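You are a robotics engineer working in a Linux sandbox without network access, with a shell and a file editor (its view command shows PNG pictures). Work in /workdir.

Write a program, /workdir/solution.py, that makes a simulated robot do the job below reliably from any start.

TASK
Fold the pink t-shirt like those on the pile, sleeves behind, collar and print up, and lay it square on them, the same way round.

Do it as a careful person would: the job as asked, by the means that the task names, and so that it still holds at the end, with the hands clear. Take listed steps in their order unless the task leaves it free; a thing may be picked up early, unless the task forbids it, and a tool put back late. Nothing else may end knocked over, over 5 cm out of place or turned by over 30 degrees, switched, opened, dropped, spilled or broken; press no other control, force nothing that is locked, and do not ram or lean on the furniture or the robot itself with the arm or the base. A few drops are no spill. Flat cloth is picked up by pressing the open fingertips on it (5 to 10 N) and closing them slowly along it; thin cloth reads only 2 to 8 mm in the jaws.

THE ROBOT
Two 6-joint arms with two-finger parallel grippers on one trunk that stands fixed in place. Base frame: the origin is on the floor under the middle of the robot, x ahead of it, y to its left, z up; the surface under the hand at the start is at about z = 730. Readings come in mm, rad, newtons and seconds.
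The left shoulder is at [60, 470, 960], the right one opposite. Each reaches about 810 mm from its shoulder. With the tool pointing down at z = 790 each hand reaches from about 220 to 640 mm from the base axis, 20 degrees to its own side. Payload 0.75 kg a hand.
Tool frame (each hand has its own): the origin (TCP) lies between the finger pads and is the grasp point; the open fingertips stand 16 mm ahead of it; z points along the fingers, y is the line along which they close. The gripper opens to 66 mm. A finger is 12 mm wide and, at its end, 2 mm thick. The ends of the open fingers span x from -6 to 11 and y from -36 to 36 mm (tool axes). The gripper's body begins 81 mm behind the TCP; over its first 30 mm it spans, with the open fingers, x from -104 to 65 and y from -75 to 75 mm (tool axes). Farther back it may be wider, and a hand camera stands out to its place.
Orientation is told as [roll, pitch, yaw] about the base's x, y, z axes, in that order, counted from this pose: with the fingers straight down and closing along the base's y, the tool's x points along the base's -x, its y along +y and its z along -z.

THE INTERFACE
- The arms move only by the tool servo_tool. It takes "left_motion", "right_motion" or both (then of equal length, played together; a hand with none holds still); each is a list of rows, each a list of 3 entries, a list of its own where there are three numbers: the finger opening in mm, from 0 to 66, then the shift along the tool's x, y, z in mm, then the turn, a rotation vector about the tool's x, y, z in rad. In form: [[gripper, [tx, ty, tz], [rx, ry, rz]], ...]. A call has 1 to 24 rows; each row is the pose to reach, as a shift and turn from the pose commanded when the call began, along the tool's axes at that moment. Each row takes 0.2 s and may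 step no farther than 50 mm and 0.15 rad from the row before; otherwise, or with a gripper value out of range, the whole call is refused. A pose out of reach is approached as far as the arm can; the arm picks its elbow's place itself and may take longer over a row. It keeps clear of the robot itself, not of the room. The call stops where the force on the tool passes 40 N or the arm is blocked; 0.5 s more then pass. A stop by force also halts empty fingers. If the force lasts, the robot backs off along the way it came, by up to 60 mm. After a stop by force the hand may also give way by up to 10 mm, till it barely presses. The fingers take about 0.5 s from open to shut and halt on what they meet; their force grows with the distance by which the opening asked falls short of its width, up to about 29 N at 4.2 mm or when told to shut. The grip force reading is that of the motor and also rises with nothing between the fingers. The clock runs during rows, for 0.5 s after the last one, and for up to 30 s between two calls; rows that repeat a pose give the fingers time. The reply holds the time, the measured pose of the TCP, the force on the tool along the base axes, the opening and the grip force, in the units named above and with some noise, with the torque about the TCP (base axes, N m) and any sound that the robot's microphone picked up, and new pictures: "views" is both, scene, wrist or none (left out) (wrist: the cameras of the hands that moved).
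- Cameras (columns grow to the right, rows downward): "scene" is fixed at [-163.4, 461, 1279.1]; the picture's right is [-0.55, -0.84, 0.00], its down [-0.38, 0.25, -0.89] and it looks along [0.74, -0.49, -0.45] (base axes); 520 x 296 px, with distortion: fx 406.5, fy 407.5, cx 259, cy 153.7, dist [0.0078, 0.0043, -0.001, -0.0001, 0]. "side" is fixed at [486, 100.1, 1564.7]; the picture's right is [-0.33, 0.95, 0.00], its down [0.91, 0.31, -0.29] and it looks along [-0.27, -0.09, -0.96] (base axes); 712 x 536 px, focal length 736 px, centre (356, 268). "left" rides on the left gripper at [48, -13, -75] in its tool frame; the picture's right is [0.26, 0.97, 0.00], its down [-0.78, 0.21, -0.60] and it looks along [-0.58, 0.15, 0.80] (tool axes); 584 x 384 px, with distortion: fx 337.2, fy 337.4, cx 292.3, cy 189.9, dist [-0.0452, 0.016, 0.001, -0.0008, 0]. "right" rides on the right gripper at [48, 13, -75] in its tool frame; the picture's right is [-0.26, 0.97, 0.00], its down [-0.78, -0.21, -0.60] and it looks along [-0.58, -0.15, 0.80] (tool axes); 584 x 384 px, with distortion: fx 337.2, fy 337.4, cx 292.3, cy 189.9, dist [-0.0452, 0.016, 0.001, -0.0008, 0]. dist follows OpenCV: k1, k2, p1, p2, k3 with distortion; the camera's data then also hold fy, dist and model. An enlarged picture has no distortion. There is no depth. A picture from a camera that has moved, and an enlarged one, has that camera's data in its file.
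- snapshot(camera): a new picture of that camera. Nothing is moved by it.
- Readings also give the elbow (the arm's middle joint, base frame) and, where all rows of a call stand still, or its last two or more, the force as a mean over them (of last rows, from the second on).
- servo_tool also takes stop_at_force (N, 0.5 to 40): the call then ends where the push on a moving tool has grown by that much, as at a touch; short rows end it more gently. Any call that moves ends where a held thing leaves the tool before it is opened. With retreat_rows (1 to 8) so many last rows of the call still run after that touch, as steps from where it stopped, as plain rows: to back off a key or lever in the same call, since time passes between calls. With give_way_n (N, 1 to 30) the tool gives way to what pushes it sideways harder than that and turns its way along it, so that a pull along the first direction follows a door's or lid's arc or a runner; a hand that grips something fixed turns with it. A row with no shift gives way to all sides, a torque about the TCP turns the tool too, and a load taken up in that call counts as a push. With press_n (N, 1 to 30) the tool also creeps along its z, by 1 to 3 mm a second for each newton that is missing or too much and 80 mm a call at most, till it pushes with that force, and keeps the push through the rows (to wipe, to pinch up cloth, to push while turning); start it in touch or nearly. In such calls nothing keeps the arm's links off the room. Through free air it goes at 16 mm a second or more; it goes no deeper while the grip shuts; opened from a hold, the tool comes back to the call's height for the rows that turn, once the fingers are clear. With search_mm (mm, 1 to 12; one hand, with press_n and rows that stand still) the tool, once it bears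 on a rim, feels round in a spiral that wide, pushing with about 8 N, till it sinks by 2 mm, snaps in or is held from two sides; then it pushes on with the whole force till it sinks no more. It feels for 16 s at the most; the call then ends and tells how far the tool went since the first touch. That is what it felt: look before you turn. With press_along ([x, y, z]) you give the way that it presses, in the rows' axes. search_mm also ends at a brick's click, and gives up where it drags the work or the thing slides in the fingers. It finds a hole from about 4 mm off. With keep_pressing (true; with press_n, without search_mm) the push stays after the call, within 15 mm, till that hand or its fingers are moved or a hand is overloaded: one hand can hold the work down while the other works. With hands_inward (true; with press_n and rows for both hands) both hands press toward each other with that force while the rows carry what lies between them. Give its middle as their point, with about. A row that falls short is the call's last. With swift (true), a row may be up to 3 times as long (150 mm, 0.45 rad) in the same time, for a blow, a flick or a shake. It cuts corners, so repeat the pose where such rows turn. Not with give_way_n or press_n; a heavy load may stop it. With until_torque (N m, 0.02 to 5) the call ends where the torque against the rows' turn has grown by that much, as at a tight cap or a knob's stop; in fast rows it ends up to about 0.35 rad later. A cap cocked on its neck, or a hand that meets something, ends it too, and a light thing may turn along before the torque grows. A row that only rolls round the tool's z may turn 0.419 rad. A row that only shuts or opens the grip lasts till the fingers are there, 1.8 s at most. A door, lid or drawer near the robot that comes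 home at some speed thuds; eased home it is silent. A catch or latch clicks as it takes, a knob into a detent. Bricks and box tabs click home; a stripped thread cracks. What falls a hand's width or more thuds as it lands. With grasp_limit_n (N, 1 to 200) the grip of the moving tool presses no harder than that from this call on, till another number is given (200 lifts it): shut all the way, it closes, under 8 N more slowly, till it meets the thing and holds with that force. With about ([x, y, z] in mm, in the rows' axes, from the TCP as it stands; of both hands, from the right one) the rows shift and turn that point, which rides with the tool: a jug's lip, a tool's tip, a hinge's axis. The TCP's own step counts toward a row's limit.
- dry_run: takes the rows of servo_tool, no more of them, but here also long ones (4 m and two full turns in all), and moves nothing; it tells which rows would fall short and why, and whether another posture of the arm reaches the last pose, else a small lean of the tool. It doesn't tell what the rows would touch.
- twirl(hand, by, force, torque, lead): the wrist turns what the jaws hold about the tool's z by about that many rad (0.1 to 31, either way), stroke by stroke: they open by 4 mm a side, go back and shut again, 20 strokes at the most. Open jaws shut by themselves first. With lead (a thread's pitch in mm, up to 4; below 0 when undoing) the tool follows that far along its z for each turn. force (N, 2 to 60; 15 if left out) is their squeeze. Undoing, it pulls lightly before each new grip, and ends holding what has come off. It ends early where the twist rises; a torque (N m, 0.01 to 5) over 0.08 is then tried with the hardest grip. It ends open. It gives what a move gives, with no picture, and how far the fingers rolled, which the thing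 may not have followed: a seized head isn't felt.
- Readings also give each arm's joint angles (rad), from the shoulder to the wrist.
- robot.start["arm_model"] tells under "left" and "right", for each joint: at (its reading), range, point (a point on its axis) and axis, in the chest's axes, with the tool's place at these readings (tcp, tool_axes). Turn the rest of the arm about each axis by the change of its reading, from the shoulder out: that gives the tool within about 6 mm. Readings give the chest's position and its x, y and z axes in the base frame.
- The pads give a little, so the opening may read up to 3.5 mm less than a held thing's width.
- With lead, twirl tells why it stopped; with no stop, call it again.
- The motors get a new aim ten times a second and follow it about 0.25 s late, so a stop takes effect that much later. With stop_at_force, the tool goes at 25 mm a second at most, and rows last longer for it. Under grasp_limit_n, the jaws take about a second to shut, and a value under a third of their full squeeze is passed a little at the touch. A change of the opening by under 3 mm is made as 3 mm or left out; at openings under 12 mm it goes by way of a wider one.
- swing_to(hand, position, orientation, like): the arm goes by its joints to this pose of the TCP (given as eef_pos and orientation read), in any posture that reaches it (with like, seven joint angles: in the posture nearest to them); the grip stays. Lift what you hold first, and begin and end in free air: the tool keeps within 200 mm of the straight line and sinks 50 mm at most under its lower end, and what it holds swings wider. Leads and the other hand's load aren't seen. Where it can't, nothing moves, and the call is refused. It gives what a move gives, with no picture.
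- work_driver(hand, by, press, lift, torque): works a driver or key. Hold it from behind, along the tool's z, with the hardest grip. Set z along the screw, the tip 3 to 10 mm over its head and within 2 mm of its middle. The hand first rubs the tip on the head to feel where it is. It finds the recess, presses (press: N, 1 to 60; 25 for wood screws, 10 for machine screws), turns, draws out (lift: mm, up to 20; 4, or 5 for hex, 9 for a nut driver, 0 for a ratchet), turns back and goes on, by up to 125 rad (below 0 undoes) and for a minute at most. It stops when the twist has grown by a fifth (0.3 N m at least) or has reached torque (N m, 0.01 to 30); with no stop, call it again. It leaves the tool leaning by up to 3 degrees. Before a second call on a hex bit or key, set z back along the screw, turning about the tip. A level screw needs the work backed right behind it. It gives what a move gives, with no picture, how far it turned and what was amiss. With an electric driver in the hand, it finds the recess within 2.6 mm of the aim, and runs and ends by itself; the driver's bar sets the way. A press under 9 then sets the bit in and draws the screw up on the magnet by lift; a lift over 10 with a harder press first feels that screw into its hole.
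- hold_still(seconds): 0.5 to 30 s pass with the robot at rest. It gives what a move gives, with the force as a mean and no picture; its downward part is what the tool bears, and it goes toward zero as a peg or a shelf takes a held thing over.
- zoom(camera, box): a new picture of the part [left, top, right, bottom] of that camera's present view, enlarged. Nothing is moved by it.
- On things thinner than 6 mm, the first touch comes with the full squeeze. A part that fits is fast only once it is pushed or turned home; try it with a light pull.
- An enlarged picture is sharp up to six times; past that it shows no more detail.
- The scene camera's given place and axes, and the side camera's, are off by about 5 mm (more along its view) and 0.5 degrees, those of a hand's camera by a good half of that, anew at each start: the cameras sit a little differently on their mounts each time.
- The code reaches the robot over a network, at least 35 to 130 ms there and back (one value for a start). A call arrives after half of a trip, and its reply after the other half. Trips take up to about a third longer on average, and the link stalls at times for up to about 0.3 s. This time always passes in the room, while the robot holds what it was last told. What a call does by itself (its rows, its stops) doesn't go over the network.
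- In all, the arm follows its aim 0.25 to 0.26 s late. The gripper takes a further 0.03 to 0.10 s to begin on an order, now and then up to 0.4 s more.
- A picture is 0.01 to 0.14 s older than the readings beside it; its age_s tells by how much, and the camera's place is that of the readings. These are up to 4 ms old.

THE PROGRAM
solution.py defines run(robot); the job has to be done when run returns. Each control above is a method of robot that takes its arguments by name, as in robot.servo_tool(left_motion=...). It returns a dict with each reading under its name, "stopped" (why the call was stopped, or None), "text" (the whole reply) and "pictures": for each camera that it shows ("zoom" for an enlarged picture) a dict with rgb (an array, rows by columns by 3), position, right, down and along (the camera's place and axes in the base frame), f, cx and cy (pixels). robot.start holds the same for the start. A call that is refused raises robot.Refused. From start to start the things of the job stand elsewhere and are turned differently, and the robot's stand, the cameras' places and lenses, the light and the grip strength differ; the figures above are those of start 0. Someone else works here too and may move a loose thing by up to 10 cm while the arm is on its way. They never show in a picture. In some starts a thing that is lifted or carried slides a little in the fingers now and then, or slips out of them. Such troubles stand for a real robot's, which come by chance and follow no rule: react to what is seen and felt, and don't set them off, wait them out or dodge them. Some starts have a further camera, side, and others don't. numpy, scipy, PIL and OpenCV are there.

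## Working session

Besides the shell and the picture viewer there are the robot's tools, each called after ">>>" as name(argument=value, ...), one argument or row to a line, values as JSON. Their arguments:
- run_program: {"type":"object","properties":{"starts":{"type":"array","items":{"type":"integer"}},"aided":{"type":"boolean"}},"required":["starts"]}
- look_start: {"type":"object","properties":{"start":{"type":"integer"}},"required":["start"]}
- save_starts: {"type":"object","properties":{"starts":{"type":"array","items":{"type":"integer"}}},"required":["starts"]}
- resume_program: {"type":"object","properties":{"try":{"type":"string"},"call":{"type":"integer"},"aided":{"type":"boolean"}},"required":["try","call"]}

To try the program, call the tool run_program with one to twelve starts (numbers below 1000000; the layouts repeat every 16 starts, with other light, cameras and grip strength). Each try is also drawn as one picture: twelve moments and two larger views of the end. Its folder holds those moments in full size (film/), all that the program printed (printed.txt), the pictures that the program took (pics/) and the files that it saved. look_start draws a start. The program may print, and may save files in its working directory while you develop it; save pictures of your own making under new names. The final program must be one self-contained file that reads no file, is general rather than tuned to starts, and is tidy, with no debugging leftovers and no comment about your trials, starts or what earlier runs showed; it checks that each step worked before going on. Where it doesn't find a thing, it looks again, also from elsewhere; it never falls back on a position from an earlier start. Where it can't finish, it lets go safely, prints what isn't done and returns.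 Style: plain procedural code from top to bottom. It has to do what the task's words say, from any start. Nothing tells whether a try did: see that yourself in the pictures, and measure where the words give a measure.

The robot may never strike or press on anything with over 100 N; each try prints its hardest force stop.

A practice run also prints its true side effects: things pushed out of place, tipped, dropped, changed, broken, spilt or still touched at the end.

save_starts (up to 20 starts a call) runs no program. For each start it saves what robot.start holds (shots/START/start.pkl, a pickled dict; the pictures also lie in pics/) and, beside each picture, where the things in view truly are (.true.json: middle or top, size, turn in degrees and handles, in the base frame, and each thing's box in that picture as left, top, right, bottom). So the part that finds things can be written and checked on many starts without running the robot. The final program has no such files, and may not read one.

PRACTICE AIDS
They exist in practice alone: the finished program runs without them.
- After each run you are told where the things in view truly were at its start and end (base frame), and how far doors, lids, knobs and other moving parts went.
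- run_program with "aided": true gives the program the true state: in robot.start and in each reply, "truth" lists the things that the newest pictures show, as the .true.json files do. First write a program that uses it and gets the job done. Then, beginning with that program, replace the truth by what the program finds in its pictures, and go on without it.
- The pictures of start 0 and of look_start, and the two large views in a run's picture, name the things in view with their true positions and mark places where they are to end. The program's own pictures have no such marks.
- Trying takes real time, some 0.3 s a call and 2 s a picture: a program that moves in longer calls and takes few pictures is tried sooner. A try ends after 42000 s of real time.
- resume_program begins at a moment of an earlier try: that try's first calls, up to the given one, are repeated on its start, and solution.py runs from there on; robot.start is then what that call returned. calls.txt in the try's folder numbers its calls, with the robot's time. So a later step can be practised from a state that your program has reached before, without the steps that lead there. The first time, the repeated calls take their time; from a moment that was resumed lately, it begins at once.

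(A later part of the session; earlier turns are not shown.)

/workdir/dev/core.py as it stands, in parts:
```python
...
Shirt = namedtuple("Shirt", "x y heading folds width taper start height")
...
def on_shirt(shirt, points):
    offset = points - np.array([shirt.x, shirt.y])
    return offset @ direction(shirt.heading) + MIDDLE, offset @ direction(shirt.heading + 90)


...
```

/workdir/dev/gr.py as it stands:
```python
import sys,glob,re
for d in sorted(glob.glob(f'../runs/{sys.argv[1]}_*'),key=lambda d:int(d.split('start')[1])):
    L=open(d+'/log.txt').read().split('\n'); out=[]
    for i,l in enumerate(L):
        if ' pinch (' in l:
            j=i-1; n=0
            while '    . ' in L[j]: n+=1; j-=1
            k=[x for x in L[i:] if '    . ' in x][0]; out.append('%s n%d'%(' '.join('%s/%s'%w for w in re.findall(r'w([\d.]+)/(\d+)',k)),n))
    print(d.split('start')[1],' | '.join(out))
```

```bash
cd /workdir/dev; cat tail.py v3.py; cat me.py; cat mk.sh; ls /workdir /workdir/dev
```

```text
# ================= DEV =================
import traceback, time
LAY=[(451,90),(463,142),(446,-35),(424,12),(428,103),(497,-88),(465,115),(463,129),(417,-122),(440,121),(424,167),(464,-64),(481,138),(499,-105),(449,-34),(453,50)]
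_log=open('log.txt','w')
def LOG(*a): print('%5.1f'%state.reply['time_s'],*a,file=_log,flush=True)
def fmt(x):
    if isinstance(x,Shirt): return 'S(%s)'%','.join('%.0f'%v for v in x)
    if isinstance(x,np.ndarray) and x.size<16: return str(np.round(x).astype(int).tolist()).replace(' ','')
    if isinstance(x,(float,np.floating)): return '%.2f'%x
    if isinstance(x,(tuple,list)): return '('+','.join(fmt(v) for v in x[:6] if not isinstance(v,SimpleNamespace))+')'
    if isinstance(x,dict): return '{'+','.join(k[0]+fmt(v[0] if isinstance(v,tuple) else v) for k,v in x.items())+'}'
    return str(x)[:20]
def hands_txt(): return ' '.join(f"{h[0]}{fmt(pose(h)[0])}w{state.reply[h+'_grip_width']}/{state.reply[h+'_gripper_force']:.0f}F{fmt(np.array(state.reply[h+'_ft_force']))}" for h in HANDS)
def side(tag):
    try: r=state.robot.snapshot(camera='side')
    except Exception: r=state.robot.snapshot(camera='scene')
    for t in r.get('truth') or []:
        if 'pink' in t['name']: LOG('  TRUE',tag,fmt(np.array(t['own_corners']+[t['neck']])),fmt(np.array(t['centre'])),int(t['top_z']))
        elif 'folded' in t['name'] and 'green' in t['name']: LOG('  TRUE green',fmt(np.array(t['centre'])),t.get('turn',t.get('yaw')))
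def wrap(name,before=None,after=None,args=True):
    f=globals()[name]
    def g(*a,**k):
        if before: before(*a,**k)
        r=f(*a,**k)
        LOG(name,fmt(a) if args else '','->',fmt(r if r is not None else state.pile))
        if after: after(*a,**k)
        return r
    globals()[name]=g
class Spy:
    def __init__(s,r): s.r=r; s.start=r.start; s.Refused=r.Refused
    def __getattr__(s,n): return getattr(s.r,n)
    def servo_tool(s,**k):
        r=s.r.servo_tool(**k); state.reply=r
        ex=[l for l in r['text'].split('\n') if not l.startswith(('time_s','left_','right_','chest','left joints','right joints'))]
        LOG('    .',max(len(k.get(h+'_motion') or []) for h in HANDS),'P' if 'press_n' in k else '',hands_txt(),*([r['stopped'],ex] if ex or r['stopped'] else []))
        return r
def layout(robot):
    for t in robot.start.get('truth') or []:
        if 'pink' in t['name']: return int(np.argmin(np.linalg.norm(np.array(LAY)-t['centre'][:2],axis=1)))
    return -1
_run=run
def run(robot):
    L=layout(robot); state.reply=robot.start
    V=VARIANTS.get(L,{}); globals().update(V); print('L',L,V)
    for n in('agreement','search','refine','calibrate'): wrap(n)
    for n in('survey','find_pile','slide_shirt','fold_side','draw_pile','lay_on_pile','push_pile','stand_clear'): wrap(n,after=lambda *a,n=n,**k:side(n))
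    wrap('carry_strip',after=lambda *a,**k:[LOG('  lean',[fmt(np.degrees(lean_and_yaw(h,pose(h)[1]))) for h in HANDS]),side('carry')],args=False); wrap('pinch'); wrap('let_go',before=lambda *a,**k:FILM and state.reply['left_eef_pos'][2]>765 and [side('held'),state.robot.snapshot(camera='scene')])
    for f in EXTRA: f()
    try: (resumed if 'resumed' in globals() else _run)(Spy(robot))
    except Exception as e: traceback.print_exc(file=_log); print('ERR',repr(e))
    LOG('ERRORS',{k:np.round(v,5).tolist() for k,v in state.errors.items()}); LOG('errors',*[fmt(np.r_[e[:3],np.degrees(e[3:6]),e[6:9],np.degrees(e[9:])]) for e in state.errors.values()])
    print('t',state.reply['time_s'])
FILM=True; EXTRA=[]; VARIANTS={}
def restore(robot):
    state.robot,state.reply=robot,robot.start; state.errors={k:np.array(v) for k,v in ERR.items()}; state.wall=spot(FLAT0,449)[0]+35
    state.gap={h:(robot.start[h+'_grip_width'] if robot.start[h+'_grip_width']>12 else 0) for h in HANDS}
def clear(tag):
    move({'left':(np.array([330,330,1020.]),tool_axes(-60)),'right':(np.array([300,-470,1020.]),tool_axes(30))}); side(tag)
def zoom_at(p,r=190,cam='scene'):
    q=state.robot.snapshot(camera=cam)['pictures'][cam]
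    d=np.array(p)-q['position']; z=d@q['along']; u,v=q['f']*(d@q['right'])/z+q['cx'],q['f']*(d@q['down'])/z+q['cy']; k=r*q['f']/z; H,W=np.shape(q['rgb'])[:2]
    try: state.robot.zoom(camera=cam,box=[int(max(u-k,0)),int(max(v-k,0)),int(min(u+k,W-1)),int(min(v+k,H-1))])
    except Exception as e: LOG('zoom',e)
def square(pile,along,v,z,tilt=12):
    g={h:(spot(pile,PACKET_MIDDLE+along,s*140),tool_axes(pile.heading-s*90,tilt)) for h,s in HANDS.items()}
    hover(g,OPEN,PILE_HEIGHT); descend(g,OPEN,z)
    for w in (115,v,v): play({h:[(above(spot(pile,PACKET_MIDDLE+along,s*w),z),g[h][1],OPEN)]*2 for h,s in HANDS.items()})
    play({h:[(above(spot(pile,PACKET_MIDDLE+along,s*w),zz),g[h][1],OPEN) for w,zz in ((v+15,z+3),(v+35,z+15),(v+40,z+50))] for h,s in HANDS.items()})
def ex():
    f=lay_on_pile
    def g(shirt):
        pile=state.pile; f(shirt); stand_clear(); square(pile,*SQ)
    globals()['lay_on_pile']=g
EXTRA=[ex]
S1,S2=(40,93,36),(40,85,47)
VARIANTS={L:dict(SQ=(S1,S2)[k%2],**({'LIMIT':{}} if L in (1,13,7,8,14,5) else {})) for k,L in enumerate((14,1,2,3,5,6,7,8,9,11,12,13))}
# me.py RUN[,RUN..] [stage[:n]] -> packet measures in the pile's frame from the side camera; a.png with upright views
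import sys,glob,re,json,numpy as np,cv2
from util import *
from scipy import ndimage
def frames(d,stage):
    L=open(d+'/log.txt').read().split('\n'); fs=[f for f in sorted(glob.glob(d+'/pics/*_side.png')) if '/000_' not in f]
    T=[i for i,l in enumerate(L) if ' TRUE ' in l and 'green' not in l]; g=None
    for k,i in enumerate(T):
        if 'TRUE green' in L[i+1]: v=L[i+1].split(); g=np.array(json.loads(v[3])[:2],float),float(v[4])+90
        w=L[i].split()
        if re.fullmatch(stage,w[2]) and k<len(fs) and g: yield w[2],fs[k],g,np.array(json.loads(w[3]),float),int(w[5])
def measure(f,g,C,top,z=786):
    p=loadpic(f); a=np.radians(g[1]); E=np.array([[np.cos(a),np.sin(a)],[-np.sin(a),np.cos(a)]])
    U,V=np.meshgrid(np.arange(150,-151,-1.),np.arange(150,-151,-1.),indexing='ij'); P=np.dstack([g[0]+np.dstack([U,V])@E,0*U+z])-p['position']
    D=P@p['along']; X,Y=p['f']*(P@p['right'])/D+p['cx'],p['f']*(P@p['down'])/D+p['cy']
    im=cv2.remap(np.array(p['rgb'],np.uint8),X.astype('f4'),Y.astype('f4'),cv2.INTER_LINEAR); ok=im.sum(2)>0
    r=cv2.GaussianBlur(im.astype('f4'),(0,0),1)+4; red,yel=np.log(r[...,0]/r[...,1]),np.log(r[...,1]/r[...,2]); rim=ok&((abs(U)>142)|(abs(V)>142))
    red-=np.median(red[rim]); yel-=np.median(yel[rim]); m=((red-1.3*np.maximum(yel-.04,0)>.15) if z>780 else (red<-.1))&ok
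    lab,n=ndimage.label(m); m=ndimage.binary_fill_holes(lab==1+np.argmax(np.bincount(lab.ravel())[1:])); cut=(ndimage.binary_dilation(m,iterations=3)&~ok).any()
    rows=[i for i in range(301) if m[i].sum()>120]; Lf=np.array([V[i][m[i]].max() for i in rows]); Rt=np.array([V[i][m[i]].min() for i in rows]); W=Lf-Rt
    near,far=U[m].min(),U[m].max(); bw=Lf.max()-Rt.min(); n=(C[4,:2]-g[0])@E.T
    txt='size %3.0fx%3.0f w %3.0f/%3.0f/%3.0f edges L%+3.0f R%+3.0f N%+3.0f F%+3.0f out %2.0f,%2.0f fill %.2f neck %3.0f,%3.0f h%d%s'%(bw,far-near,W[-30],np.median(W),W.max(),Lf.max()-94.5,-Rt.min()-94.5,-near-114.5,far-114.5,Lf.max()-np.median(Lf),np.median(Rt)-Rt.min(),m.sum()/bw/(far-near),*n,top-772,' CUT'*int(cut))
    for k,col in((0,(0,0,255)),(25,(255,0,0))): cv2.rectangle(im,(int(55.5-k),int(35.5-k)),(int(244.5+k),int(264.5+k)),col,1)
    return txt,im
if __name__=='__main__':
    stage,*nth=(sys.argv[2] if len(sys.argv)>2 else 'stand_clear:0').split(':'); ims=[]
    for run in sys.argv[1].split(','):
        for d in sorted(glob.glob(f'/workdir/runs/{run}*'),key=lambda d:int(d.split('start')[1])):
            F=list(frames(d,stage)); F=[F[int(nth[0])]] if nth and F else F
            for tag,f,g,C,top in F:
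                t,im=measure(f,g,C,top); nm=d.split('/')[-1].replace('start',''); note=open(d+'/printed.txt').readline().strip().replace("'",'').split('{')[-1][:-1][:44]
                print(nm,'' if nth else tag,t,note); cv2.putText(im,nm+' '+('' if nth else tag),(3,296),0,.42,(200,0,0)); ims.append(im)
    c=min(6,len(ims))
    while len(ims)%c: ims.append(ims[0]*0)
    Image.fromarray(np.vstack([np.hstack(ims[i:i+c]) for i in range(0,len(ims),c)])).save('/workdir/dev/a.png')
#!/bin/bash
# mk.sh RUN_startN xfile "dict(...)" : builds a resume program
[ -f st_$1.py ] || python rs.py $1 > st_$1.py
(cat core.py tail.py st_$1.py $2; echo "V=$3"; echo "globals().update(V); VARIANTS={k:V for k in range(-1,16)}") > ../solution.py
/workdir:
dev
pics
runs
shots
solution.py
start0

/workdir/dev:
a.png
b.png
cal.py
cloth.py
col.py
core.py
core_013.py
core_014.py
d.png
dv.py
e1.py
e2.py
e3.py
e4.py
e5.py
e6.py
e7.py
e8.py
fake.py
fk.py
fr15.pkl
fr19.pkl
geo.py
gr.py
held15.pkl
held18.pkl
jit.py
kin.py
lib0.py
lib1.py
log.txt
me.py
mk.sh
mont.py
o15.txt
o19.txt
off.py
ov_scene.png
ov_side.png
overview.py
packet0.pkl
packet1.pkl
packet2.pkl
pk.py
pnp.json
pnp.py
rs.py
s1.py
s10.py
s11.py
s2.py
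s3.py
s4.py
s5.py
s6.py
s7.py
s8.py
s9.py
st.py
st0.py
st_017_start24.py
strip1.pkl
strip15_0.pkl
strip19_0.pkl
strip2.pkl
strip3.pkl
t1.py
t2.py
t3.py
t4.py
tail.py
tv.py
util.py
v1.py
v2.py
v3.py
x1.py
x2.py
```

```bash
cd /workdir/dev; sed -n 346,585p core.py
```

```text
    rgb = cv2.GaussianBlur(rgb.astype(np.float32), (0, 0), 0.8) + 4
    red, yellow, light = np.log(rgb[..., 0] / rgb[..., 1]), np.log(rgb[..., 1] / rgb[..., 2]), rgb.max(2)
    white = np.percentile(light, 90)
    grey = (np.hypot(red, yellow) < 0.16) & (light > 0.7 * white)
    if grey.mean() > 0.02:
        red, yellow = red - np.median(red[grey]), yellow - np.median(yellow[grey])
    hidden = light < 0.42 * white
    colours = {"pink": (red - 1.3 * np.maximum(yellow - 0.04, 0) > 0.13) & (yellow > -0.1) & ~hidden,
               "green": (red < -0.1) & (abs(yellow - 0.04) < 0.12) & ~hidden}
    view = SimpleNamespace(camera=camera, lens=lens, colours=colours, hidden=hidden, position=np.array(picture["position"], float),
                           axes=np.array([picture["right"], picture["down"], picture["along"]], float).T)
    if camera in HANDS:
        view.tip, view.tool = reading(camera)
        view.joints = arm(camera, view.tip, view.tool)
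    return view


def take_views(cameras):
    views = []
    for camera in cameras:
        state.reply = {**state.reply, **state.robot.snapshot(camera=camera)}
        views.append(describe(camera, state.reply["pictures"][camera]))
    return views


def camera_place(view, errors):
    errors = errors[view.camera]
    axes = view.axes @ turned(errors[3:6])
    if view.camera not in HANDS:
        return view.position + errors[:3], axes
    shift, turn = misreading(view.joints, view.tip, errors)
    return view.tip + shift + turn @ (view.position + view.tool @ errors[:3] - view.tip), turn @ axes


def edge_rays(view, colour):
    """Rays, in the camera's axes, through the free edges of the large patches of a colour."""
    mask = cv2.morphologyEx(view.colours[colour].astype(np.uint8), cv2.MORPH_CLOSE, np.ones((3, 3), np.uint8))
    contours = [c[:, 0] for c in cv2.findContours(mask, cv2.RETR_EXTERNAL, cv2.CHAIN_APPROX_NONE)[0] if cv2.contourArea(c) > 300]
    pixels = np.vstack(contours + [np.zeros((0, 2), int)])
    solid = ndimage.binary_opening(view.hidden, np.ones((7, 7)))
    unsure = ndimage.binary_dilation(solid, np.ones((9, 9)), border_value=1)
    pixels = pixels[~unsure[pixels[:, 1], pixels[:, 0]]][::5]
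    return np.c_[pixels, np.ones(len(pixels))] @ np.linalg.inv(view.lens).T


def landing(view, rays, height, errors):
    """Where rays meet the level of the cloth, and how uncertain that is."""
    position, axes = camera_place(view, errors)
    rays = rays @ axes.T
    drop = np.maximum(-rays[:, 2], 0.05)
    depth = (position[2] - TABLE - height) / drop
    slant = np.hypot(rays[:, 0], rays[:, 1]) / drop
    return position[:2] + rays[:, :2] * depth[:, None], 1 + depth / view.lens[0, 0] * (1 + slant) / 2 + min(height, 6) * slant / 2


def evidence(views, colour, height):
    """A map of the table: above 0 where the colour is seen, below 0 where something else is."""
    total = np.zeros(GRID.shape[:2], np.float32)
    for view in views:
        position, axes = camera_place(view, state.errors)
        offset = above(GRID, height) - position
        pixel = offset @ axes @ view.lens.T
        pixel = np.where(pixel[..., 2:] > 1, pixel[..., :2] / np.maximum(pixel[..., 2:], 1), -9).astype(np.float32)
        votes = np.where(view.hidden, 0, 2.0 * view.colours[colour] - 1).astype(np.float32)
        total += cv2.remap(votes, pixel, None, cv2.INTER_LINEAR) * offset[..., 2] ** 2 / (offset ** 2).sum(-1)
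    return total


def zones(shirt, points, margin):
    """Which points lie on the plain cloth, on the print, and in a band round the shirt."""
    distance = outside(shirt, points)
    from_print = np.linalg.norm(points - spot(shirt, PRINT_U), axis=-1) - PRINT_RADIUS
    return (distance < -margin) & (from_print > margin), from_print < -margin, (distance > margin) & (distance < margin + 35)


def search(views, colour, shirt, spread):
    """The place and heading, within spread of the shirt's, at which its shape fits best."""
    seen = np.clip(evidence(views, colour, shirt.height), -1, 1)
    seen = cv2.copyMakeBorder(seen, 64, 64, 64, 64, cv2.BORDER_CONSTANT)
    points = np.stack(np.meshgrid(*[np.arange(-64, 65) * CELL] * 2, indexing="ij"), -1)
    best = (-np.inf, shirt)
    for heading in shirt.heading + np.arange(-spread, spread + 1, 3):
        cloth, _, band = zones(shirt._replace(x=0, y=0, heading=heading), points, 0)
        score = cv2.matchTemplate(seen, cloth.astype(np.float32) - band.astype(np.float32), cv2.TM_CCORR)
        x, y = GRID[np.unravel_index(score.argmax(), score.shape)]
        if score.max() > best[0]:
            best = (score.max(), shirt._replace(x=x, y=y, heading=wrapped(heading)))
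    return best[1]


def refine(views, colour, shirt):
    """Fit the shirt's place and heading, and the folds of the pink one, to the edges in the views."""
    points, noise = map(np.concatenate, zip(*[landing(view, edge_rays(view, colour), shirt.height, state.errors) for view in views]))
    names = ["x", "y", "heading"]
    if colour == "pink":
        names += ["width", "taper"] * (shirt.folds > 0) + ["start"] * int(shirt.start > 0)
    begin = values = np.array([getattr(shirt, name) for name in names], float)

    def misfit(values):
        return np.r_[outside(shirt._replace(**dict(zip(names, values))), points) / noise, (values - begin) / 30]

    for scale in (5, 2, 1):
        values = optimize.least_squares(misfit, values, loss="cauchy", f_scale=scale, max_nfev=25).x
    return shirt._replace(**dict(zip(names, values)))


def agreement(views, colour, shirt, margin=12):
    """The share of the shirt that is in view, and the share of it and round it that looks wrong."""
    seen = evidence(views, colour, shirt.height)
    cloth, _, band = zones(shirt, GRID, margin)
    wrong = (cloth & (seen < -0.2)).sum() + (band & (seen > 0.2)).sum()
    in_view = (cloth & (abs(seen) > 0.2)).sum()
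    return in_view / max(cloth.sum(), 1), wrong / (in_view + 50)


def view_pose(hand, point, yaw, height, tilt):
    """A pose from which the hand's camera sees the point between the fingertips."""
    tilts, rolls = (grid.ravel() for grid in np.meshgrid(np.arange(-40, 41, 5), np.arange(-40, 41, 5)))
    tools = Rotation.from_euler("ZYX", np.c_[np.full(len(tilts), yaw), -tilts, rolls], degrees=True).as_matrix() @ DOWNWARD
    sight = tools @ [-0.38, 0.14 * HANDS[hand], 0.91]
    tips = point + sight * ((height + 90) / np.minimum(sight[:, 2], -0.3))[:, None] - tools @ [48, -13 * HANDS[hand], -91]
    best = np.argmin(strain(hand, tips, tools) ** 2 + ((tilts - tilt) / 20) ** 2 + (rolls / 20) ** 2)
    return tips[best], tools[best]


def look_at(points, height, turn, tilt=-12):
    """Move the hands to where their cameras see these points, and take pictures."""
    goals = {hand: view_pose(hand, point, -HANDS[hand] * (90 - turn), height, tilt) for hand, point in points.items()}
    if len(goals) == 2:
        crowding = max(310 - (goals["left"][0][1] - goals["right"][0][1]), 0)
        goals = {hand: (tip + [0, HANDS[hand] * crowding / 2, 0], tool) for hand, (tip, tool) in goals.items()}
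    move(goals, OPEN)
    return take_views(points)


def calibrate(views, shirt):
    """Fit the errors of the cameras and arms, and the flat shirt's place, to its outline in all views."""
    likely = {camera: np.r_[CAMERA_ERRORS, ARM_ERRORS] if camera in HANDS else 1.5 * CAMERA_ERRORS for camera in state.errors}
    cuts = np.cumsum([3] + [len(sizes) for sizes in likely.values()])
    rays = [edge_rays(view, "pink")[::2] for view in views]

    def unpack(values):
        place, *parts = np.split(values, cuts[:-1])
        moved = shirt._replace(x=shirt.x + 30 * place[0], y=shirt.y + 30 * place[1], heading=shirt.heading + 5 * place[2])
        return moved, {camera: part * sizes for (camera, sizes), part in zip(likely.items(), parts)}

    def misfit(values, scale):
        moved, errors = unpack(values)
        points, noise = map(np.concatenate, zip(*[landing(view, ray, shirt.height, errors) for view, ray in zip(views, rays)]))
        miss = outside(moved, points) / noise / scale
        return np.r_[np.sign(miss) * np.sqrt(np.log1p(miss ** 2)) * min(scale, 2), values]

    values = np.zeros(cuts[-1])
    for scale in (15, 5, 2, 1):
        values = optimize.least_squares(misfit, values, args=(scale,), max_nfev=12, ftol=1e-3).x
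    shirt, state.errors = unpack(values)
    return shirt


def survey():
    """Find the flat shirt; looking at it from several sides also tells how the arms misread."""
    views = take_views(state.errors)
    for _ in range(3):
        shirt = search(views, "pink", FLAT, 45)
        centre = np.clip((shirt.x, shirt.y), (350, -200), (550, 250))
        views = []
        for turn, height, tilt, shift in ((100, 330, -8, 100), (45, 360, -5, 60), (-10, 340, -12, 60)):
            views += look_at({hand: above(centre + (0, side * shift), 0) for hand, side in HANDS.items()}, height, turn, tilt)
        views += take_views(["scene"])
        shirt = calibrate(views, search(views, "pink", shirt, 12))
        shares = [agreement([view], "pink", shirt, 8) for view in views if view.camera in HANDS]
        if agreement(views, "pink", shirt)[0] > 0.7 and max(wrong for _, wrong in shares) < 0.06:
            return shirt
        state.errors = {camera: 0 * errors for camera, errors in state.errors.items()}
    raise Trouble("the pink t-shirt wasn't found lying flat")


def find(colour, expected, hands=tuple(HANDS), spread=30, tolerance=0.1, turn=0):
    """Look for a shirt of one of the expected shapes, from elsewhere too if need be."""
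    shirt = expected[0]
    for swing, height, widening in ((0, 330, 1), (40, 380, 2), (-20, 380, 2)):
        centre, apart = np.clip(middle_of(shirt), (300, -640), (560, 250)), 55 * (len(hands) - 1)
        views = look_at({hand: above(centre + (0, HANDS[hand] * apart), shirt.height) for hand in hands}, height, turn + swing)
        views += take_views(["scene"] if len(hands) == 2 else [])
        fits = [refine(views, colour, search(views, colour, shape, spread * widening)) for shape in expected]
        shirt = min(fits, key=lambda fit: agreement(views, colour, fit)[1])
        in_view, wrong = agreement(views, colour, shirt)
        if in_view > 0.65 and wrong < tolerance:
            return shirt
        if in_view < 0.15:
            shirt = expected[0]
    raise Trouble("the %s doesn't lie as expected" % ("pink t-shirt" if colour == "pink" else "pile"))


def still_there(colour, shirt, hands):
    """Whether the shirt lies where it did, as seen from close by or else by a look from above."""
    if agreement(take_views([*hands, "scene"]), colour, shirt, 15)[1] < 0.12:
        return True
    poses, gap = {hand: pose(hand) for hand in hands}, max(state.gap[hand] for hand in hands)
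    if not lies_at(find(colour, [shirt], hands), middle_of(shirt), shirt.heading, 12, 4):
        return False
    move(poses, gap)
    return True


def find_pile():
    views = take_views(["right", "scene"])
    guess = search(views, "green", FOLDED, 45)
    in_view, wrong = agreement(views, "green", guess, 25)
    return find("green", [guess if in_view > 0.1 and wrong < 0.3 else FOLDED], ["right"], spread=90)


# ---------------------------------------------------------------- handling

def sliding_grips(shirt, goal):
    """Two places to press on, and tool axes, that stay within reach while the shirt slides to goal."""
    width = (shirt.width if shirt.folds else 165) - 28
    u, v, yaw, tilt = (grid.ravel() for grid in np.meshgrid(
        np.linspace(50, 380, 12), np.linspace(-width, width, 8), (-30, 0, 30), (-20, 0, 12, 24), indexing="ij"))
    costs, tools = {}, {}
    turn = goal.heading - shirt.heading
    for hand, side in HANDS.items():
        begin = yaw - side * 70 - turn / 2
        cost = (tilt / 24) ** 2 + (yaw / 60) ** 2
        for share in np.linspace(0, 1, 5):
            between = Shirt(*(a + (b - a) * share for a, b in zip(shirt, goal)))
            cost += strain(hand, above(spot(between, u, v), -15), tool_axes(begin + turn * share, tilt)) ** 2 / 10
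        best = cost.reshape(-1, 12).argmin(1) + np.arange(0, len(u), 12)
        costs[hand], tools[hand] = cost[best], tool_axes(begin[best], tilt[best])
    u, v = u[::12], v[::12]
    total = costs["left"][:, None] + costs["right"]
    total += (np.hypot(u[:, None] + u - 2 * MIDDLE, v[:, None] + v) / 60) ** 2
    total += (np.maximum(260 - np.hypot(u[:, None] - u, v[:, None] - v), 0) / 30) ** 2
    total += 10 * ((abs(v[:, None]) < 25) | (abs(v) < 25) | (v[:, None] * v > 0))
    for lying in (shirt, goal):
        places = spot(lying, u, v)
        total += (np.maximum(60 - (places[:, None, 1] - places[:, 1]), 0) / 10) ** 2
    chosen = np.unravel_index(total.argmin(), total.shape)
    return {hand: (spot(shirt, u[k], v[k]), tools[hand][k]) for hand, k in zip(HANDS, chosen)}
```

```bash
cd /workdir/dev; rm -f a.png; python me.py 024 stand_clear:1; cat geo.py; cat st.py; ls ../runs | tail -14
```

```text
024_14  size 201x231 w 191/191/199 edges L +8 R +4 N +8 F -6 out  4, 5 fill 0.89 neck  97, -3 h36 }
024_17  size 190x239 w 187/184/188 edges L -4 R +4 N +6 F +4 out  4, 2 fill 0.92 neck  96, -8 h43 }
024_18  size 219x243 w 190/206/217 edges L+18 R+12 N +8 F +6 out 11, 3 fill 0.86 neck 102, -4 h53 SQ: (40, 93, 36)
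024_19  size 204x236 w 186/189/201 edges L+16 R -2 N +2 F +4 out 11, 3 fill 0.89 neck  99, 16 h40 SQ: (40, 85, 47)
024_21  size 232x226 w 210/213/232 edges L+28 R+14 N -2 F -2 out 18, 2 fill 0.84 neck  99,-18 h43 }
024_22  size 193x235 w 186/188/193 edges L -2 R +6 N+10 F -4 out  3, 1 fill 0.91 neck  97,-12 h37 SQ: (40, 85, 47)
024_23  size 203x254 w 179/183/203 edges L +8 R +6 N+18 F +6 out 10, 9 fill 0.84 neck 107,-12 h44 }
024_24  size 205x232 w 166/178/205 edges L +8 R +8 N +2 F +0 out 14,13 fill 0.80 neck  96, -1 h52 }
024_25  size 196x230 w 187/189/195 edges L -2 R +8 N+12 F-12 out  4, 2 fill 0.89 neck  92,-15 h40 SQ: (40, 93, 36)
024_27  size 211x239 w 189/195/211 edges L+24 R -2 N +2 F +8 out 11, 4 fill 0.87 neck 111,  7 h36 SQ: (40, 85, 47)
024_28  size 212x234 w 188/194/210 edges L +8 R+14 N +8 F -2 out  9, 8 fill 0.84 neck  97,-11 h42 SQ: (40, 93, 36)
024_29  size 201x236 w 181/186/195 edges L +2 R+10 N+10 F -4 out  7, 7 fill 0.86 neck  99,-16 h56 }
import re,glob,json,sys,numpy as np
from core import *
# v of: hem L, hem R, sleeve R, sleeve L, neck relative to fitted middle; fitted width
for d in sorted(glob.glob(f'../runs/{sys.argv[1]}_*'),key=lambda d:int(d.split('start')[1])):
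    L=open(d+'/log.txt').read().split('\n'); out=[]
    for i,l in enumerate(L):
        m=re.match(r' *[\d.]+ (fold_side|slide_shirt|lay_on_pile) .*-> S\(([^)]*)\)',l)
        if not m: continue
        S=Shirt(*map(float,m[2].split(',')))
        if not S.folds: continue
        w=L[i+1].split(); C=np.array(json.loads(w[3]),float)
        if m[1]=='lay_on_pile':
            if 'green' not in L[i+2]: continue
            g=L[i+2].split(); S=placed(S,np.array(json.loads(g[3])[:2],float),float(g[4])+90)
        u,v=on_shirt(S,C[:,:2]); out.append('w%3.0f/%2.0f h%3.0f,%4.0f s%3.0f,%3.0f n%3.0f z%d'%(S.width,S.taper,v[0],v[1],v[3],v[2],v[4],int(w[5])-730))
    print(d.split('start')[1].ljust(3),' | '.join(out))
# st.py RUN stage[:nth] cols scale [starts]  -> side-camera top views at a logged stage, with the pile's true box
import sys,glob,re,json,numpy as np,cv2
from util import *
run,stage,cols,s=sys.argv[1],sys.argv[2],int(sys.argv[3]),float(sys.argv[4]); only=sys.argv[5:]
stage,*nth=stage.split(':'); nth=int(nth[0]) if nth else 0
ims=[]
for d in sorted(glob.glob(f'/workdir/runs/{run}_*'),key=lambda d:int(d.split('start')[1])):
    st=d.split('start')[1]
    if only and st not in only: continue
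    L=open(d+'/log.txt').read().split('\n'); fs=[f for f in sorted(glob.glob(d+'/pics/*_side.png')) if '/000_' not in f]
    T=[i for i,l in enumerate(L) if ' TRUE ' in l and 'green' not in l]
    ks=[k for k,i in enumerate(T) if L[i].split()[2]==stage]
    if len(ks)<=(nth if nth>=0 else -nth-1) or len(fs)<=ks[nth]: continue
    k=ks[nth]; i=T[k]; w=L[i].split(); C=np.array(json.loads(w[3])); c=np.array(json.loads(w[4]),float); g=None
    if 'TRUE green' in L[i+1]: v=L[i+1].split(); g=np.array(json.loads(v[3])[:2],float),float(v[4])+90
    onp=c[2]>765
    if onp and g: c=np.r_[g[0],0]
    R=165 if onp else 290
    xr,yr=(c[0]-R,c[0]+R),(c[1]-R,c[1]+R); sc=2*R/s; im=np.ascontiguousarray(topview(loadpic(fs[k]),792 if onp else 738,xr,yr,sc)[:int(s),:int(s)])
    px=lambda P:np.int32(np.round(np.c_[(yr[1]-P[:,1])/sc,(xr[1]-P[:,0])/sc]))
    if onp and g:
        a=np.radians(g[1]); E=np.array([[np.cos(a),np.sin(a)],[-np.sin(a),np.cos(a)]])
        for m,col in((0,(0,0,255)),(25,(255,0,0)),(-25,(255,0,0))): cv2.polylines(im,[px(g[0]+np.array([[1,1],[1,-1],[-1,-1],[-1,1]])*[114.5+m,94.5+m]@E)],True,col,1)
    else: im=grid(im,xr,yr,sc)
    for p in px(C): cv2.circle(im,tuple(map(int,p)),3,(0,120,0),1)
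    cv2.putText(im,st+' '+open(d+'/printed.txt').readline().strip().replace("'",'')[2:50],(3,im.shape[0]-5),0,.42,(200,0,0)); ims.append(im)
while len(ims)%cols: ims.append(ims[0]*0)
Image.fromarray(np.vstack([np.hstack(ims[i:i+cols]) for i in range(0,len(ims),cols)])).save('/workdir/dev/a.png')
023_start28
023_start29
024_start14
024_start17
024_start18
024_start19
024_start21
024_start22
024_start23
024_start24
024_start25
024_start27
024_start28
024_start29
```

View /workdir/dev/a.png

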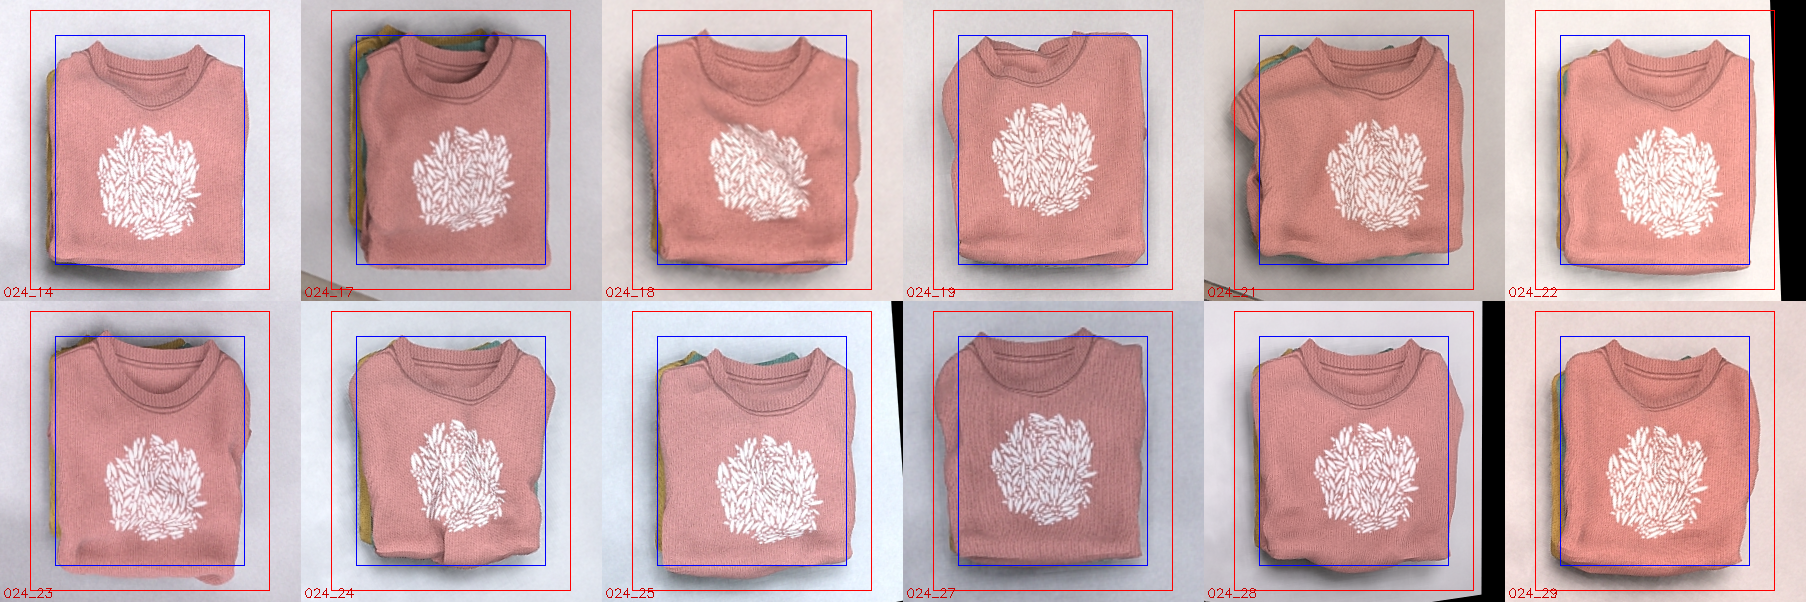

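```bash
cd /workdir/dev; cat > ft.py <<'E'
import re,glob,json,sys,numpy as np
from core import *
# true corners in the fitted frame after the turn and after each side fold
for run in sys.argv[1].split(','):
  for d in sorted(glob.glob(f'../runs/{run}_*'),key=lambda d:int(d.split('start')[1])):
    L=open(d+'/log.txt').read().split('\n'); out=[]
    for i,l in enumerate(L):
        m=re.match(r' *[\d.]+ (survey|slide_shirt|fold_side) .*-> S\(([^)]*)\)',l)
        if not m: continue
        S=Shirt(*map(float,m[2].split(',')))
        if m[1]=='slide_shirt' and (abs(S.heading-90)>20 or S.folds): continue
        if S.folds==2: continue
        w=L[i+1].split(); C=np.array(json.loads(w[3]),float); u,v=on_shirt(S,C[:,:2])
        if m[1]=='survey': out.append('x%3.0f'%S.x); continue
        out.append('(%3.0f,%4.0f,%3.0f) hem u%3.0f,%3.0f v%4.0f,%4.0f neck %3.0f,%3.0f zs %d'%(S.x,S.y,S.heading,u[0],u[1],v[0],v[1],u[4],v[4],C[3,2]-730))
    print(run,d.split('start')[1].ljust(3),' | '.join(out))
E
python ft.py 023,024; python geo.py 024; python gr.py 024
```

```text
023 14  x443 | (400,  38, 85) hem u 18, 20 v 168,-163 neck 438,  2 zs -37 | (390,  51, 84) hem u  3,  6 v  48,-169 neck 435, -8 zs 1
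023 17  x454 | (398, 111, 87) hem u  5,  1 v 166,-165 neck 431, -1 zs -41 | (382, 111, 87) hem u  3,  1 v  45,-174 neck 430,-10 zs 1
023 18  x439 | (398,  42, 85) hem u 17, 15 v 167,-165 neck 434,  0 zs 2 | (388,  48, 84) hem u  6,  1 v  41,-169 neck 434, -7 zs 1
023 19  x412 | (399,  42, 86) hem u 15, 10 v 165,-166 neck 434, -4 zs 2 | (388,  49, 85) hem u  5,  1 v  35,-175 neck 433,-18 zs 1
023 21  x488 | (401,  63, 84) hem u -6, -6 v 163,-168 neck 402, -7 zs -29 | (388,  53, 82) hem u-11, -1 v  45,-177 neck 425,-11 zs 1
023 22  x457 | (394,  48, 88) hem u 10, 10 v 162,-168 neck 438, -1 zs 1 | (383,  52, 88) hem u  5,  8 v  24,-173 neck 437, -9 zs 2
023 23  x451 | (394,  59, 87) hem u 10,  5 v 161,-169 neck 433, -5 zs 2 | (381,  64, 87) hem u  4,  2 v  46,-173 neck 435,-19 zs 1
023 24  x407 | (396,  43, 87) hem u 10, 17 v 162,-169 neck 434, -3 zs 2 | (382,  50, 87) hem u  8,  4 v  49,-173 neck 431,-14 zs 1
023 25  x428 | (396,  45, 88) hem u  7, 12 v 157,-174 neck 435, -2 zs 2 | (384,  50, 88) hem u  2,  5 v  22,-180 neck 434,-11 zs 1
023 27  x453 | (398,  31, 84) hem u 16, 30 v 159,-169 neck 435, -4 zs -30 | (388,  45, 84) hem u -2,  6 v  45,-176 neck 431,-16 zs 1
023 28  x474 | (401,  46, 86) hem u  5,  2 v 166,-164 neck 430,  4 zs -41 | (385,  54, 87) hem u  0, -4 v  46,-167 neck 428,-16 zs 1
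023 29  x487 | (398,  45, 86) hem u 14, 13 v 163,-169 neck 432, -1 zs -37 | (387,  52, 86) hem u  1,  4 v  35,-174 neck 434,-13 zs 1
024 14  x442 | (400,  38, 85) hem u 14, 22 v 164,-167 neck 438,  3 zs -38 | (387,  46, 85) hem u  5,  5 v  39,-168 neck 436,-13 zs 2
024 17  x455 | (399, 108, 87) hem u  3,  1 v 165,-165 neck 432,  2 zs -43 | (385, 112, 87) hem u  2, -1 v  38,-171 neck 431,-12 zs 1
024 18  x438 | (398,  42, 85) hem u 19, 16 v 169,-164 neck 435,  0 zs 2 | (389,  52, 84) hem u  4,  1 v  43,-169 neck 433, -7 zs 1
024 19  x412 | (402,  47, 86) hem u 15,  9 v 166,-165 neck 431, -1 zs 2 | (392,  49, 85) hem u  6,  3 v  42,-176 neck 433,-11 zs 1
024 21  x488 | (403,  64, 83) hem u -6, -7 v 164,-168 neck 401,  4 zs -34 | (389,  52, 84) hem u -1, -4 v 108,-176 neck 425,-17 zs 1
024 22  x456 | (394,  46, 87) hem u 12, 14 v 160,-169 neck 437,  0 zs 2 | (385,  51, 87) hem u  7,  7 v  47,-174 neck 438,-15 zs 1
024 23  x450 | (393,  59, 87) hem u  9,  5 v 160,-170 neck 435, -6 zs 2 | (381,  63, 87) hem u  5,  4 v  36,-175 neck 437,-20 zs 1
024 24  x407 | (396,  41, 87) hem u 10, 16 v 161,-168 neck 434, -1 zs 2 | (384,  47, 87) hem u  3,  4 v  38,-172 neck 433,-22 zs 1
024 25  x429 | (394,  43, 89) hem u 11, 12 v 160,-171 neck 436, -2 zs 1 | (380,  49, 89) hem u  5,  3 v  30,-177 neck 432,-11 zs 1
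024 27  x452 | (398,  29, 84) hem u 15, 37 v 157,-172 neck 434, -7 zs -27 | (389,  45, 82) hem u  1, 17 v  47,-184 neck 432,-10 zs 1
024 28  x473 | (399,  48, 86) hem u  2, -1 v 166,-165 neck 430,  1 zs -41 | (382,  54, 86) hem u  1, -2 v  48,-171 neck 427, -8 zs 1
024 29  x487 | (398,  45, 86) hem u 11, 14 v 160,-172 neck 432,  0 zs -38 | (387,  49, 87) hem u  0,  3 v  42,-174 neck 434,-15 zs 2
14  w 80/-5 h 39,-168 s-48,-255 n-13 z26 | w 93/-1 h 41, -28 s-51, 39 n  1 z25 | w 95/ 0 h 39, -26 s-47, 43 n  3 z22 | w 95/ 7 h 35, -39 s-13, 16 n -4 z79
17  w 82/-6 h 38,-171 s-41,-259 n-12 z23 | w 90/-2 h 38, -35 s-40, 47 n -3 z28 | w 87/ 5 h 21, -19 s-40, 46 n -3 z28 | w 92/ 9 h 40, -25 s  7, 48 n -8 z85
18  w 76/-8 h 43,-169 s-31,-258 n -7 z28 | w 90/-3 h 41, -30 s-21, 23 n 12 z33 | w 94/ 4 h 35, -24 s-15, 26 n  3 z29 | w 88/36 h 36, -61 s 13, -5 n -3 z95
19  w 79/-6 h 42,-176 s-51,-260 n-11 z28 | w 92/ 0 h 36, -33 s-53, 30 n -1 z29 | w 93/ 3 h 34, -23 s-49, 33 n -1 z27 | w 95/ 7 h 30, -56 s-13, 20 n 13 z82
21  w 90/-10 h108,-176 s-17,-261 n-17 z26 | w 90/-4 h103, -36 s-19, 23 n  4 z34 | w 93/ 1 h 77, -33 s-17, 21 n -4 z33 | w100/22 h106, -34 s 35, 19 n-18 z83
22  w 83/-3 h 47,-174 s-37,-258 n-15 z25 | w 92/-0 h 48, -38 s-47, 48 n -6 z25 | w 91/ 3 h 43, -26 s-41, 53 n -1 z24 | w 92/16 h 47, -36 s-19, 41 n-13 z79
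23  w 80/ 2 h 36,-175 s-36,-266 n-20 z24 | w 90/-9 h 50, -54 s-40, 34 n -5 z32 | w 86/ 1 h 34, -30 s-35, 39 n -2 z30 | w 86/25 h 67, -84 s -5, 22 n-12 z85
24  w 81/-5 h 38,-172 s-42,-261 n-22 z26 | w 79/-16 h 43, -40 s-53, 25 n 18 z36 | w 76/-4 h 32, -20 s-51, 24 n 13 z36 | w 77/28 h 37, -19 s -5, 37 n -3 z94
25  w 82/-0 h 30,-177 s-26,-262 n-11 z28 | w 92/-1 h 30, -56 s-27, 38 n -9 z27 | w 90/ 2 h 31, -37 s-20, 42 n -4 z27 | w 89/20 h 26, -25 s  6, 33 n-15 z82
27  w 73/-7 h 47,-184 s-47,-259 n-10 z29 | w 91/ 1 h 39, -36 s-38, 24 n  7 z29 | w 96/ 4 h 43, -25 s-32, 26 n  1 z25 | w 95/16 h 45, -32 s -9,  7 n  5 z78
28  w 74/-9 h 48,-171 s-52,-257 n -8 z31 | w 89/-7 h 44, -38 s-42, 29 n 11 z33 | w 91/-2 h 33, -34 s-43, 21 n -2 z33 | w 86/29 h 35, -42 s-13,  4 n-11 z84
29  w 79/-8 h 42,-174 s-55,-259 n-15 z27 | w 91/-4 h 39, -40 s-59, 31 n  3 z29 | w 90/ 4 h 31, -28 s-55, 35 n  3 z27 | w 85/26 h 33, -51 s 11,  1 n-17 z95
14 4.0/10 3.8/20 n5 | 3.6/21 3.4/13 n6 | 7.4/14 6.2/18 n5
17 3.5/20 4.2/20 n6 | 4.2/8 3.2/20 n7 | 7.3/9 7.8/9 n6
18 3.6/33 3.3/33 n6 | 3.0/32 3.0/33 n7 | 5.4/28 5.7/26 n6
19 3.1/31 3.5/31 n6 | 3.3/30 3.1/24 n7 | 6.6/24 5.9/24 n7
21 66.0/0 66.0/0 n0 | 5.0/3 3.4/34 n6 | 3.3/21 2.9/33 n6 | 4.7/23 5.8/24 n8
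22 3.6/33 3.6/33 n5 | 3.2/33 2.9/33 n6 | 6.1/26 6.8/26 n5
23 3.7/23 4.2/6 n6 | 4.1/4 3.7/23 n7 | 7.1/8 7.0/7 n6
24 4.0/7 3.5/28 n6 | 3.5/12 3.5/8 n6 | 6.8/14 6.6/14 n6
25 3.4/28 3.4/29 n5 | 3.4/29 3.1/28 n6 | 6.5/24 5.4/23 n5
27 3.2/27 2.9/27 n5 | 3.2/27 3.5/27 n6 | 7.2/14 6.7/11 n6
28 3.2/33 3.5/33 n5 | 3.0/33 3.5/29 n7 | 5.9/28 5.9/24 n5
29 5.1/3 3.8/22 n6 | 3.4/22 4.2/5 n7 | 7.3/10 7.6/8 n6
```

```bash
cd /workdir/dev; rm -f a.png; python st.py 024 fold_side:1 6 300
```

```text
(no output)
```

View /workdir/dev/a.png

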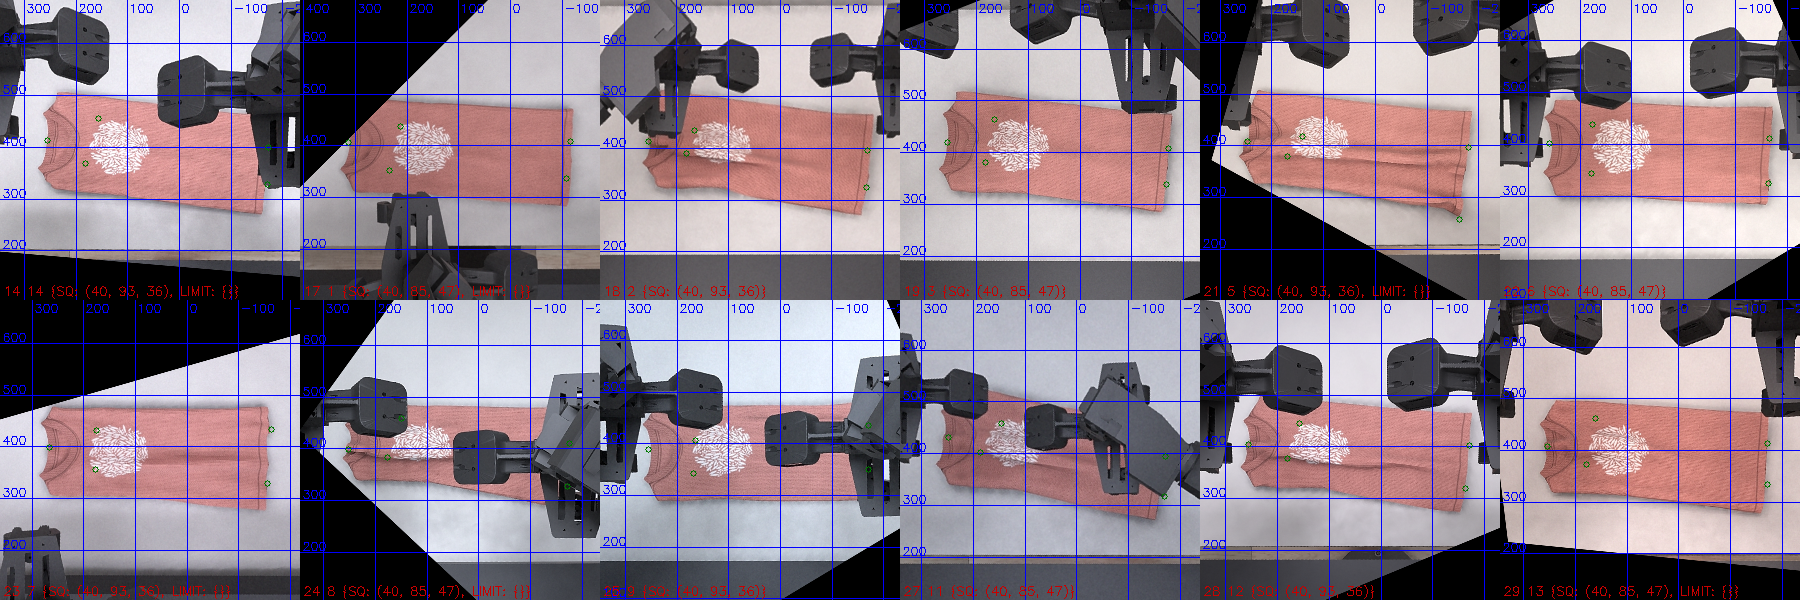

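```bash
cd /workdir/dev; python st.py 024 slide_shirt:0 6 300; cp a.png b.png; python st.py 024 fold_side:0 6 300; cp a.png d.png; python st.py 024 fold_side:1 6 300
```

```text
(no output)
```

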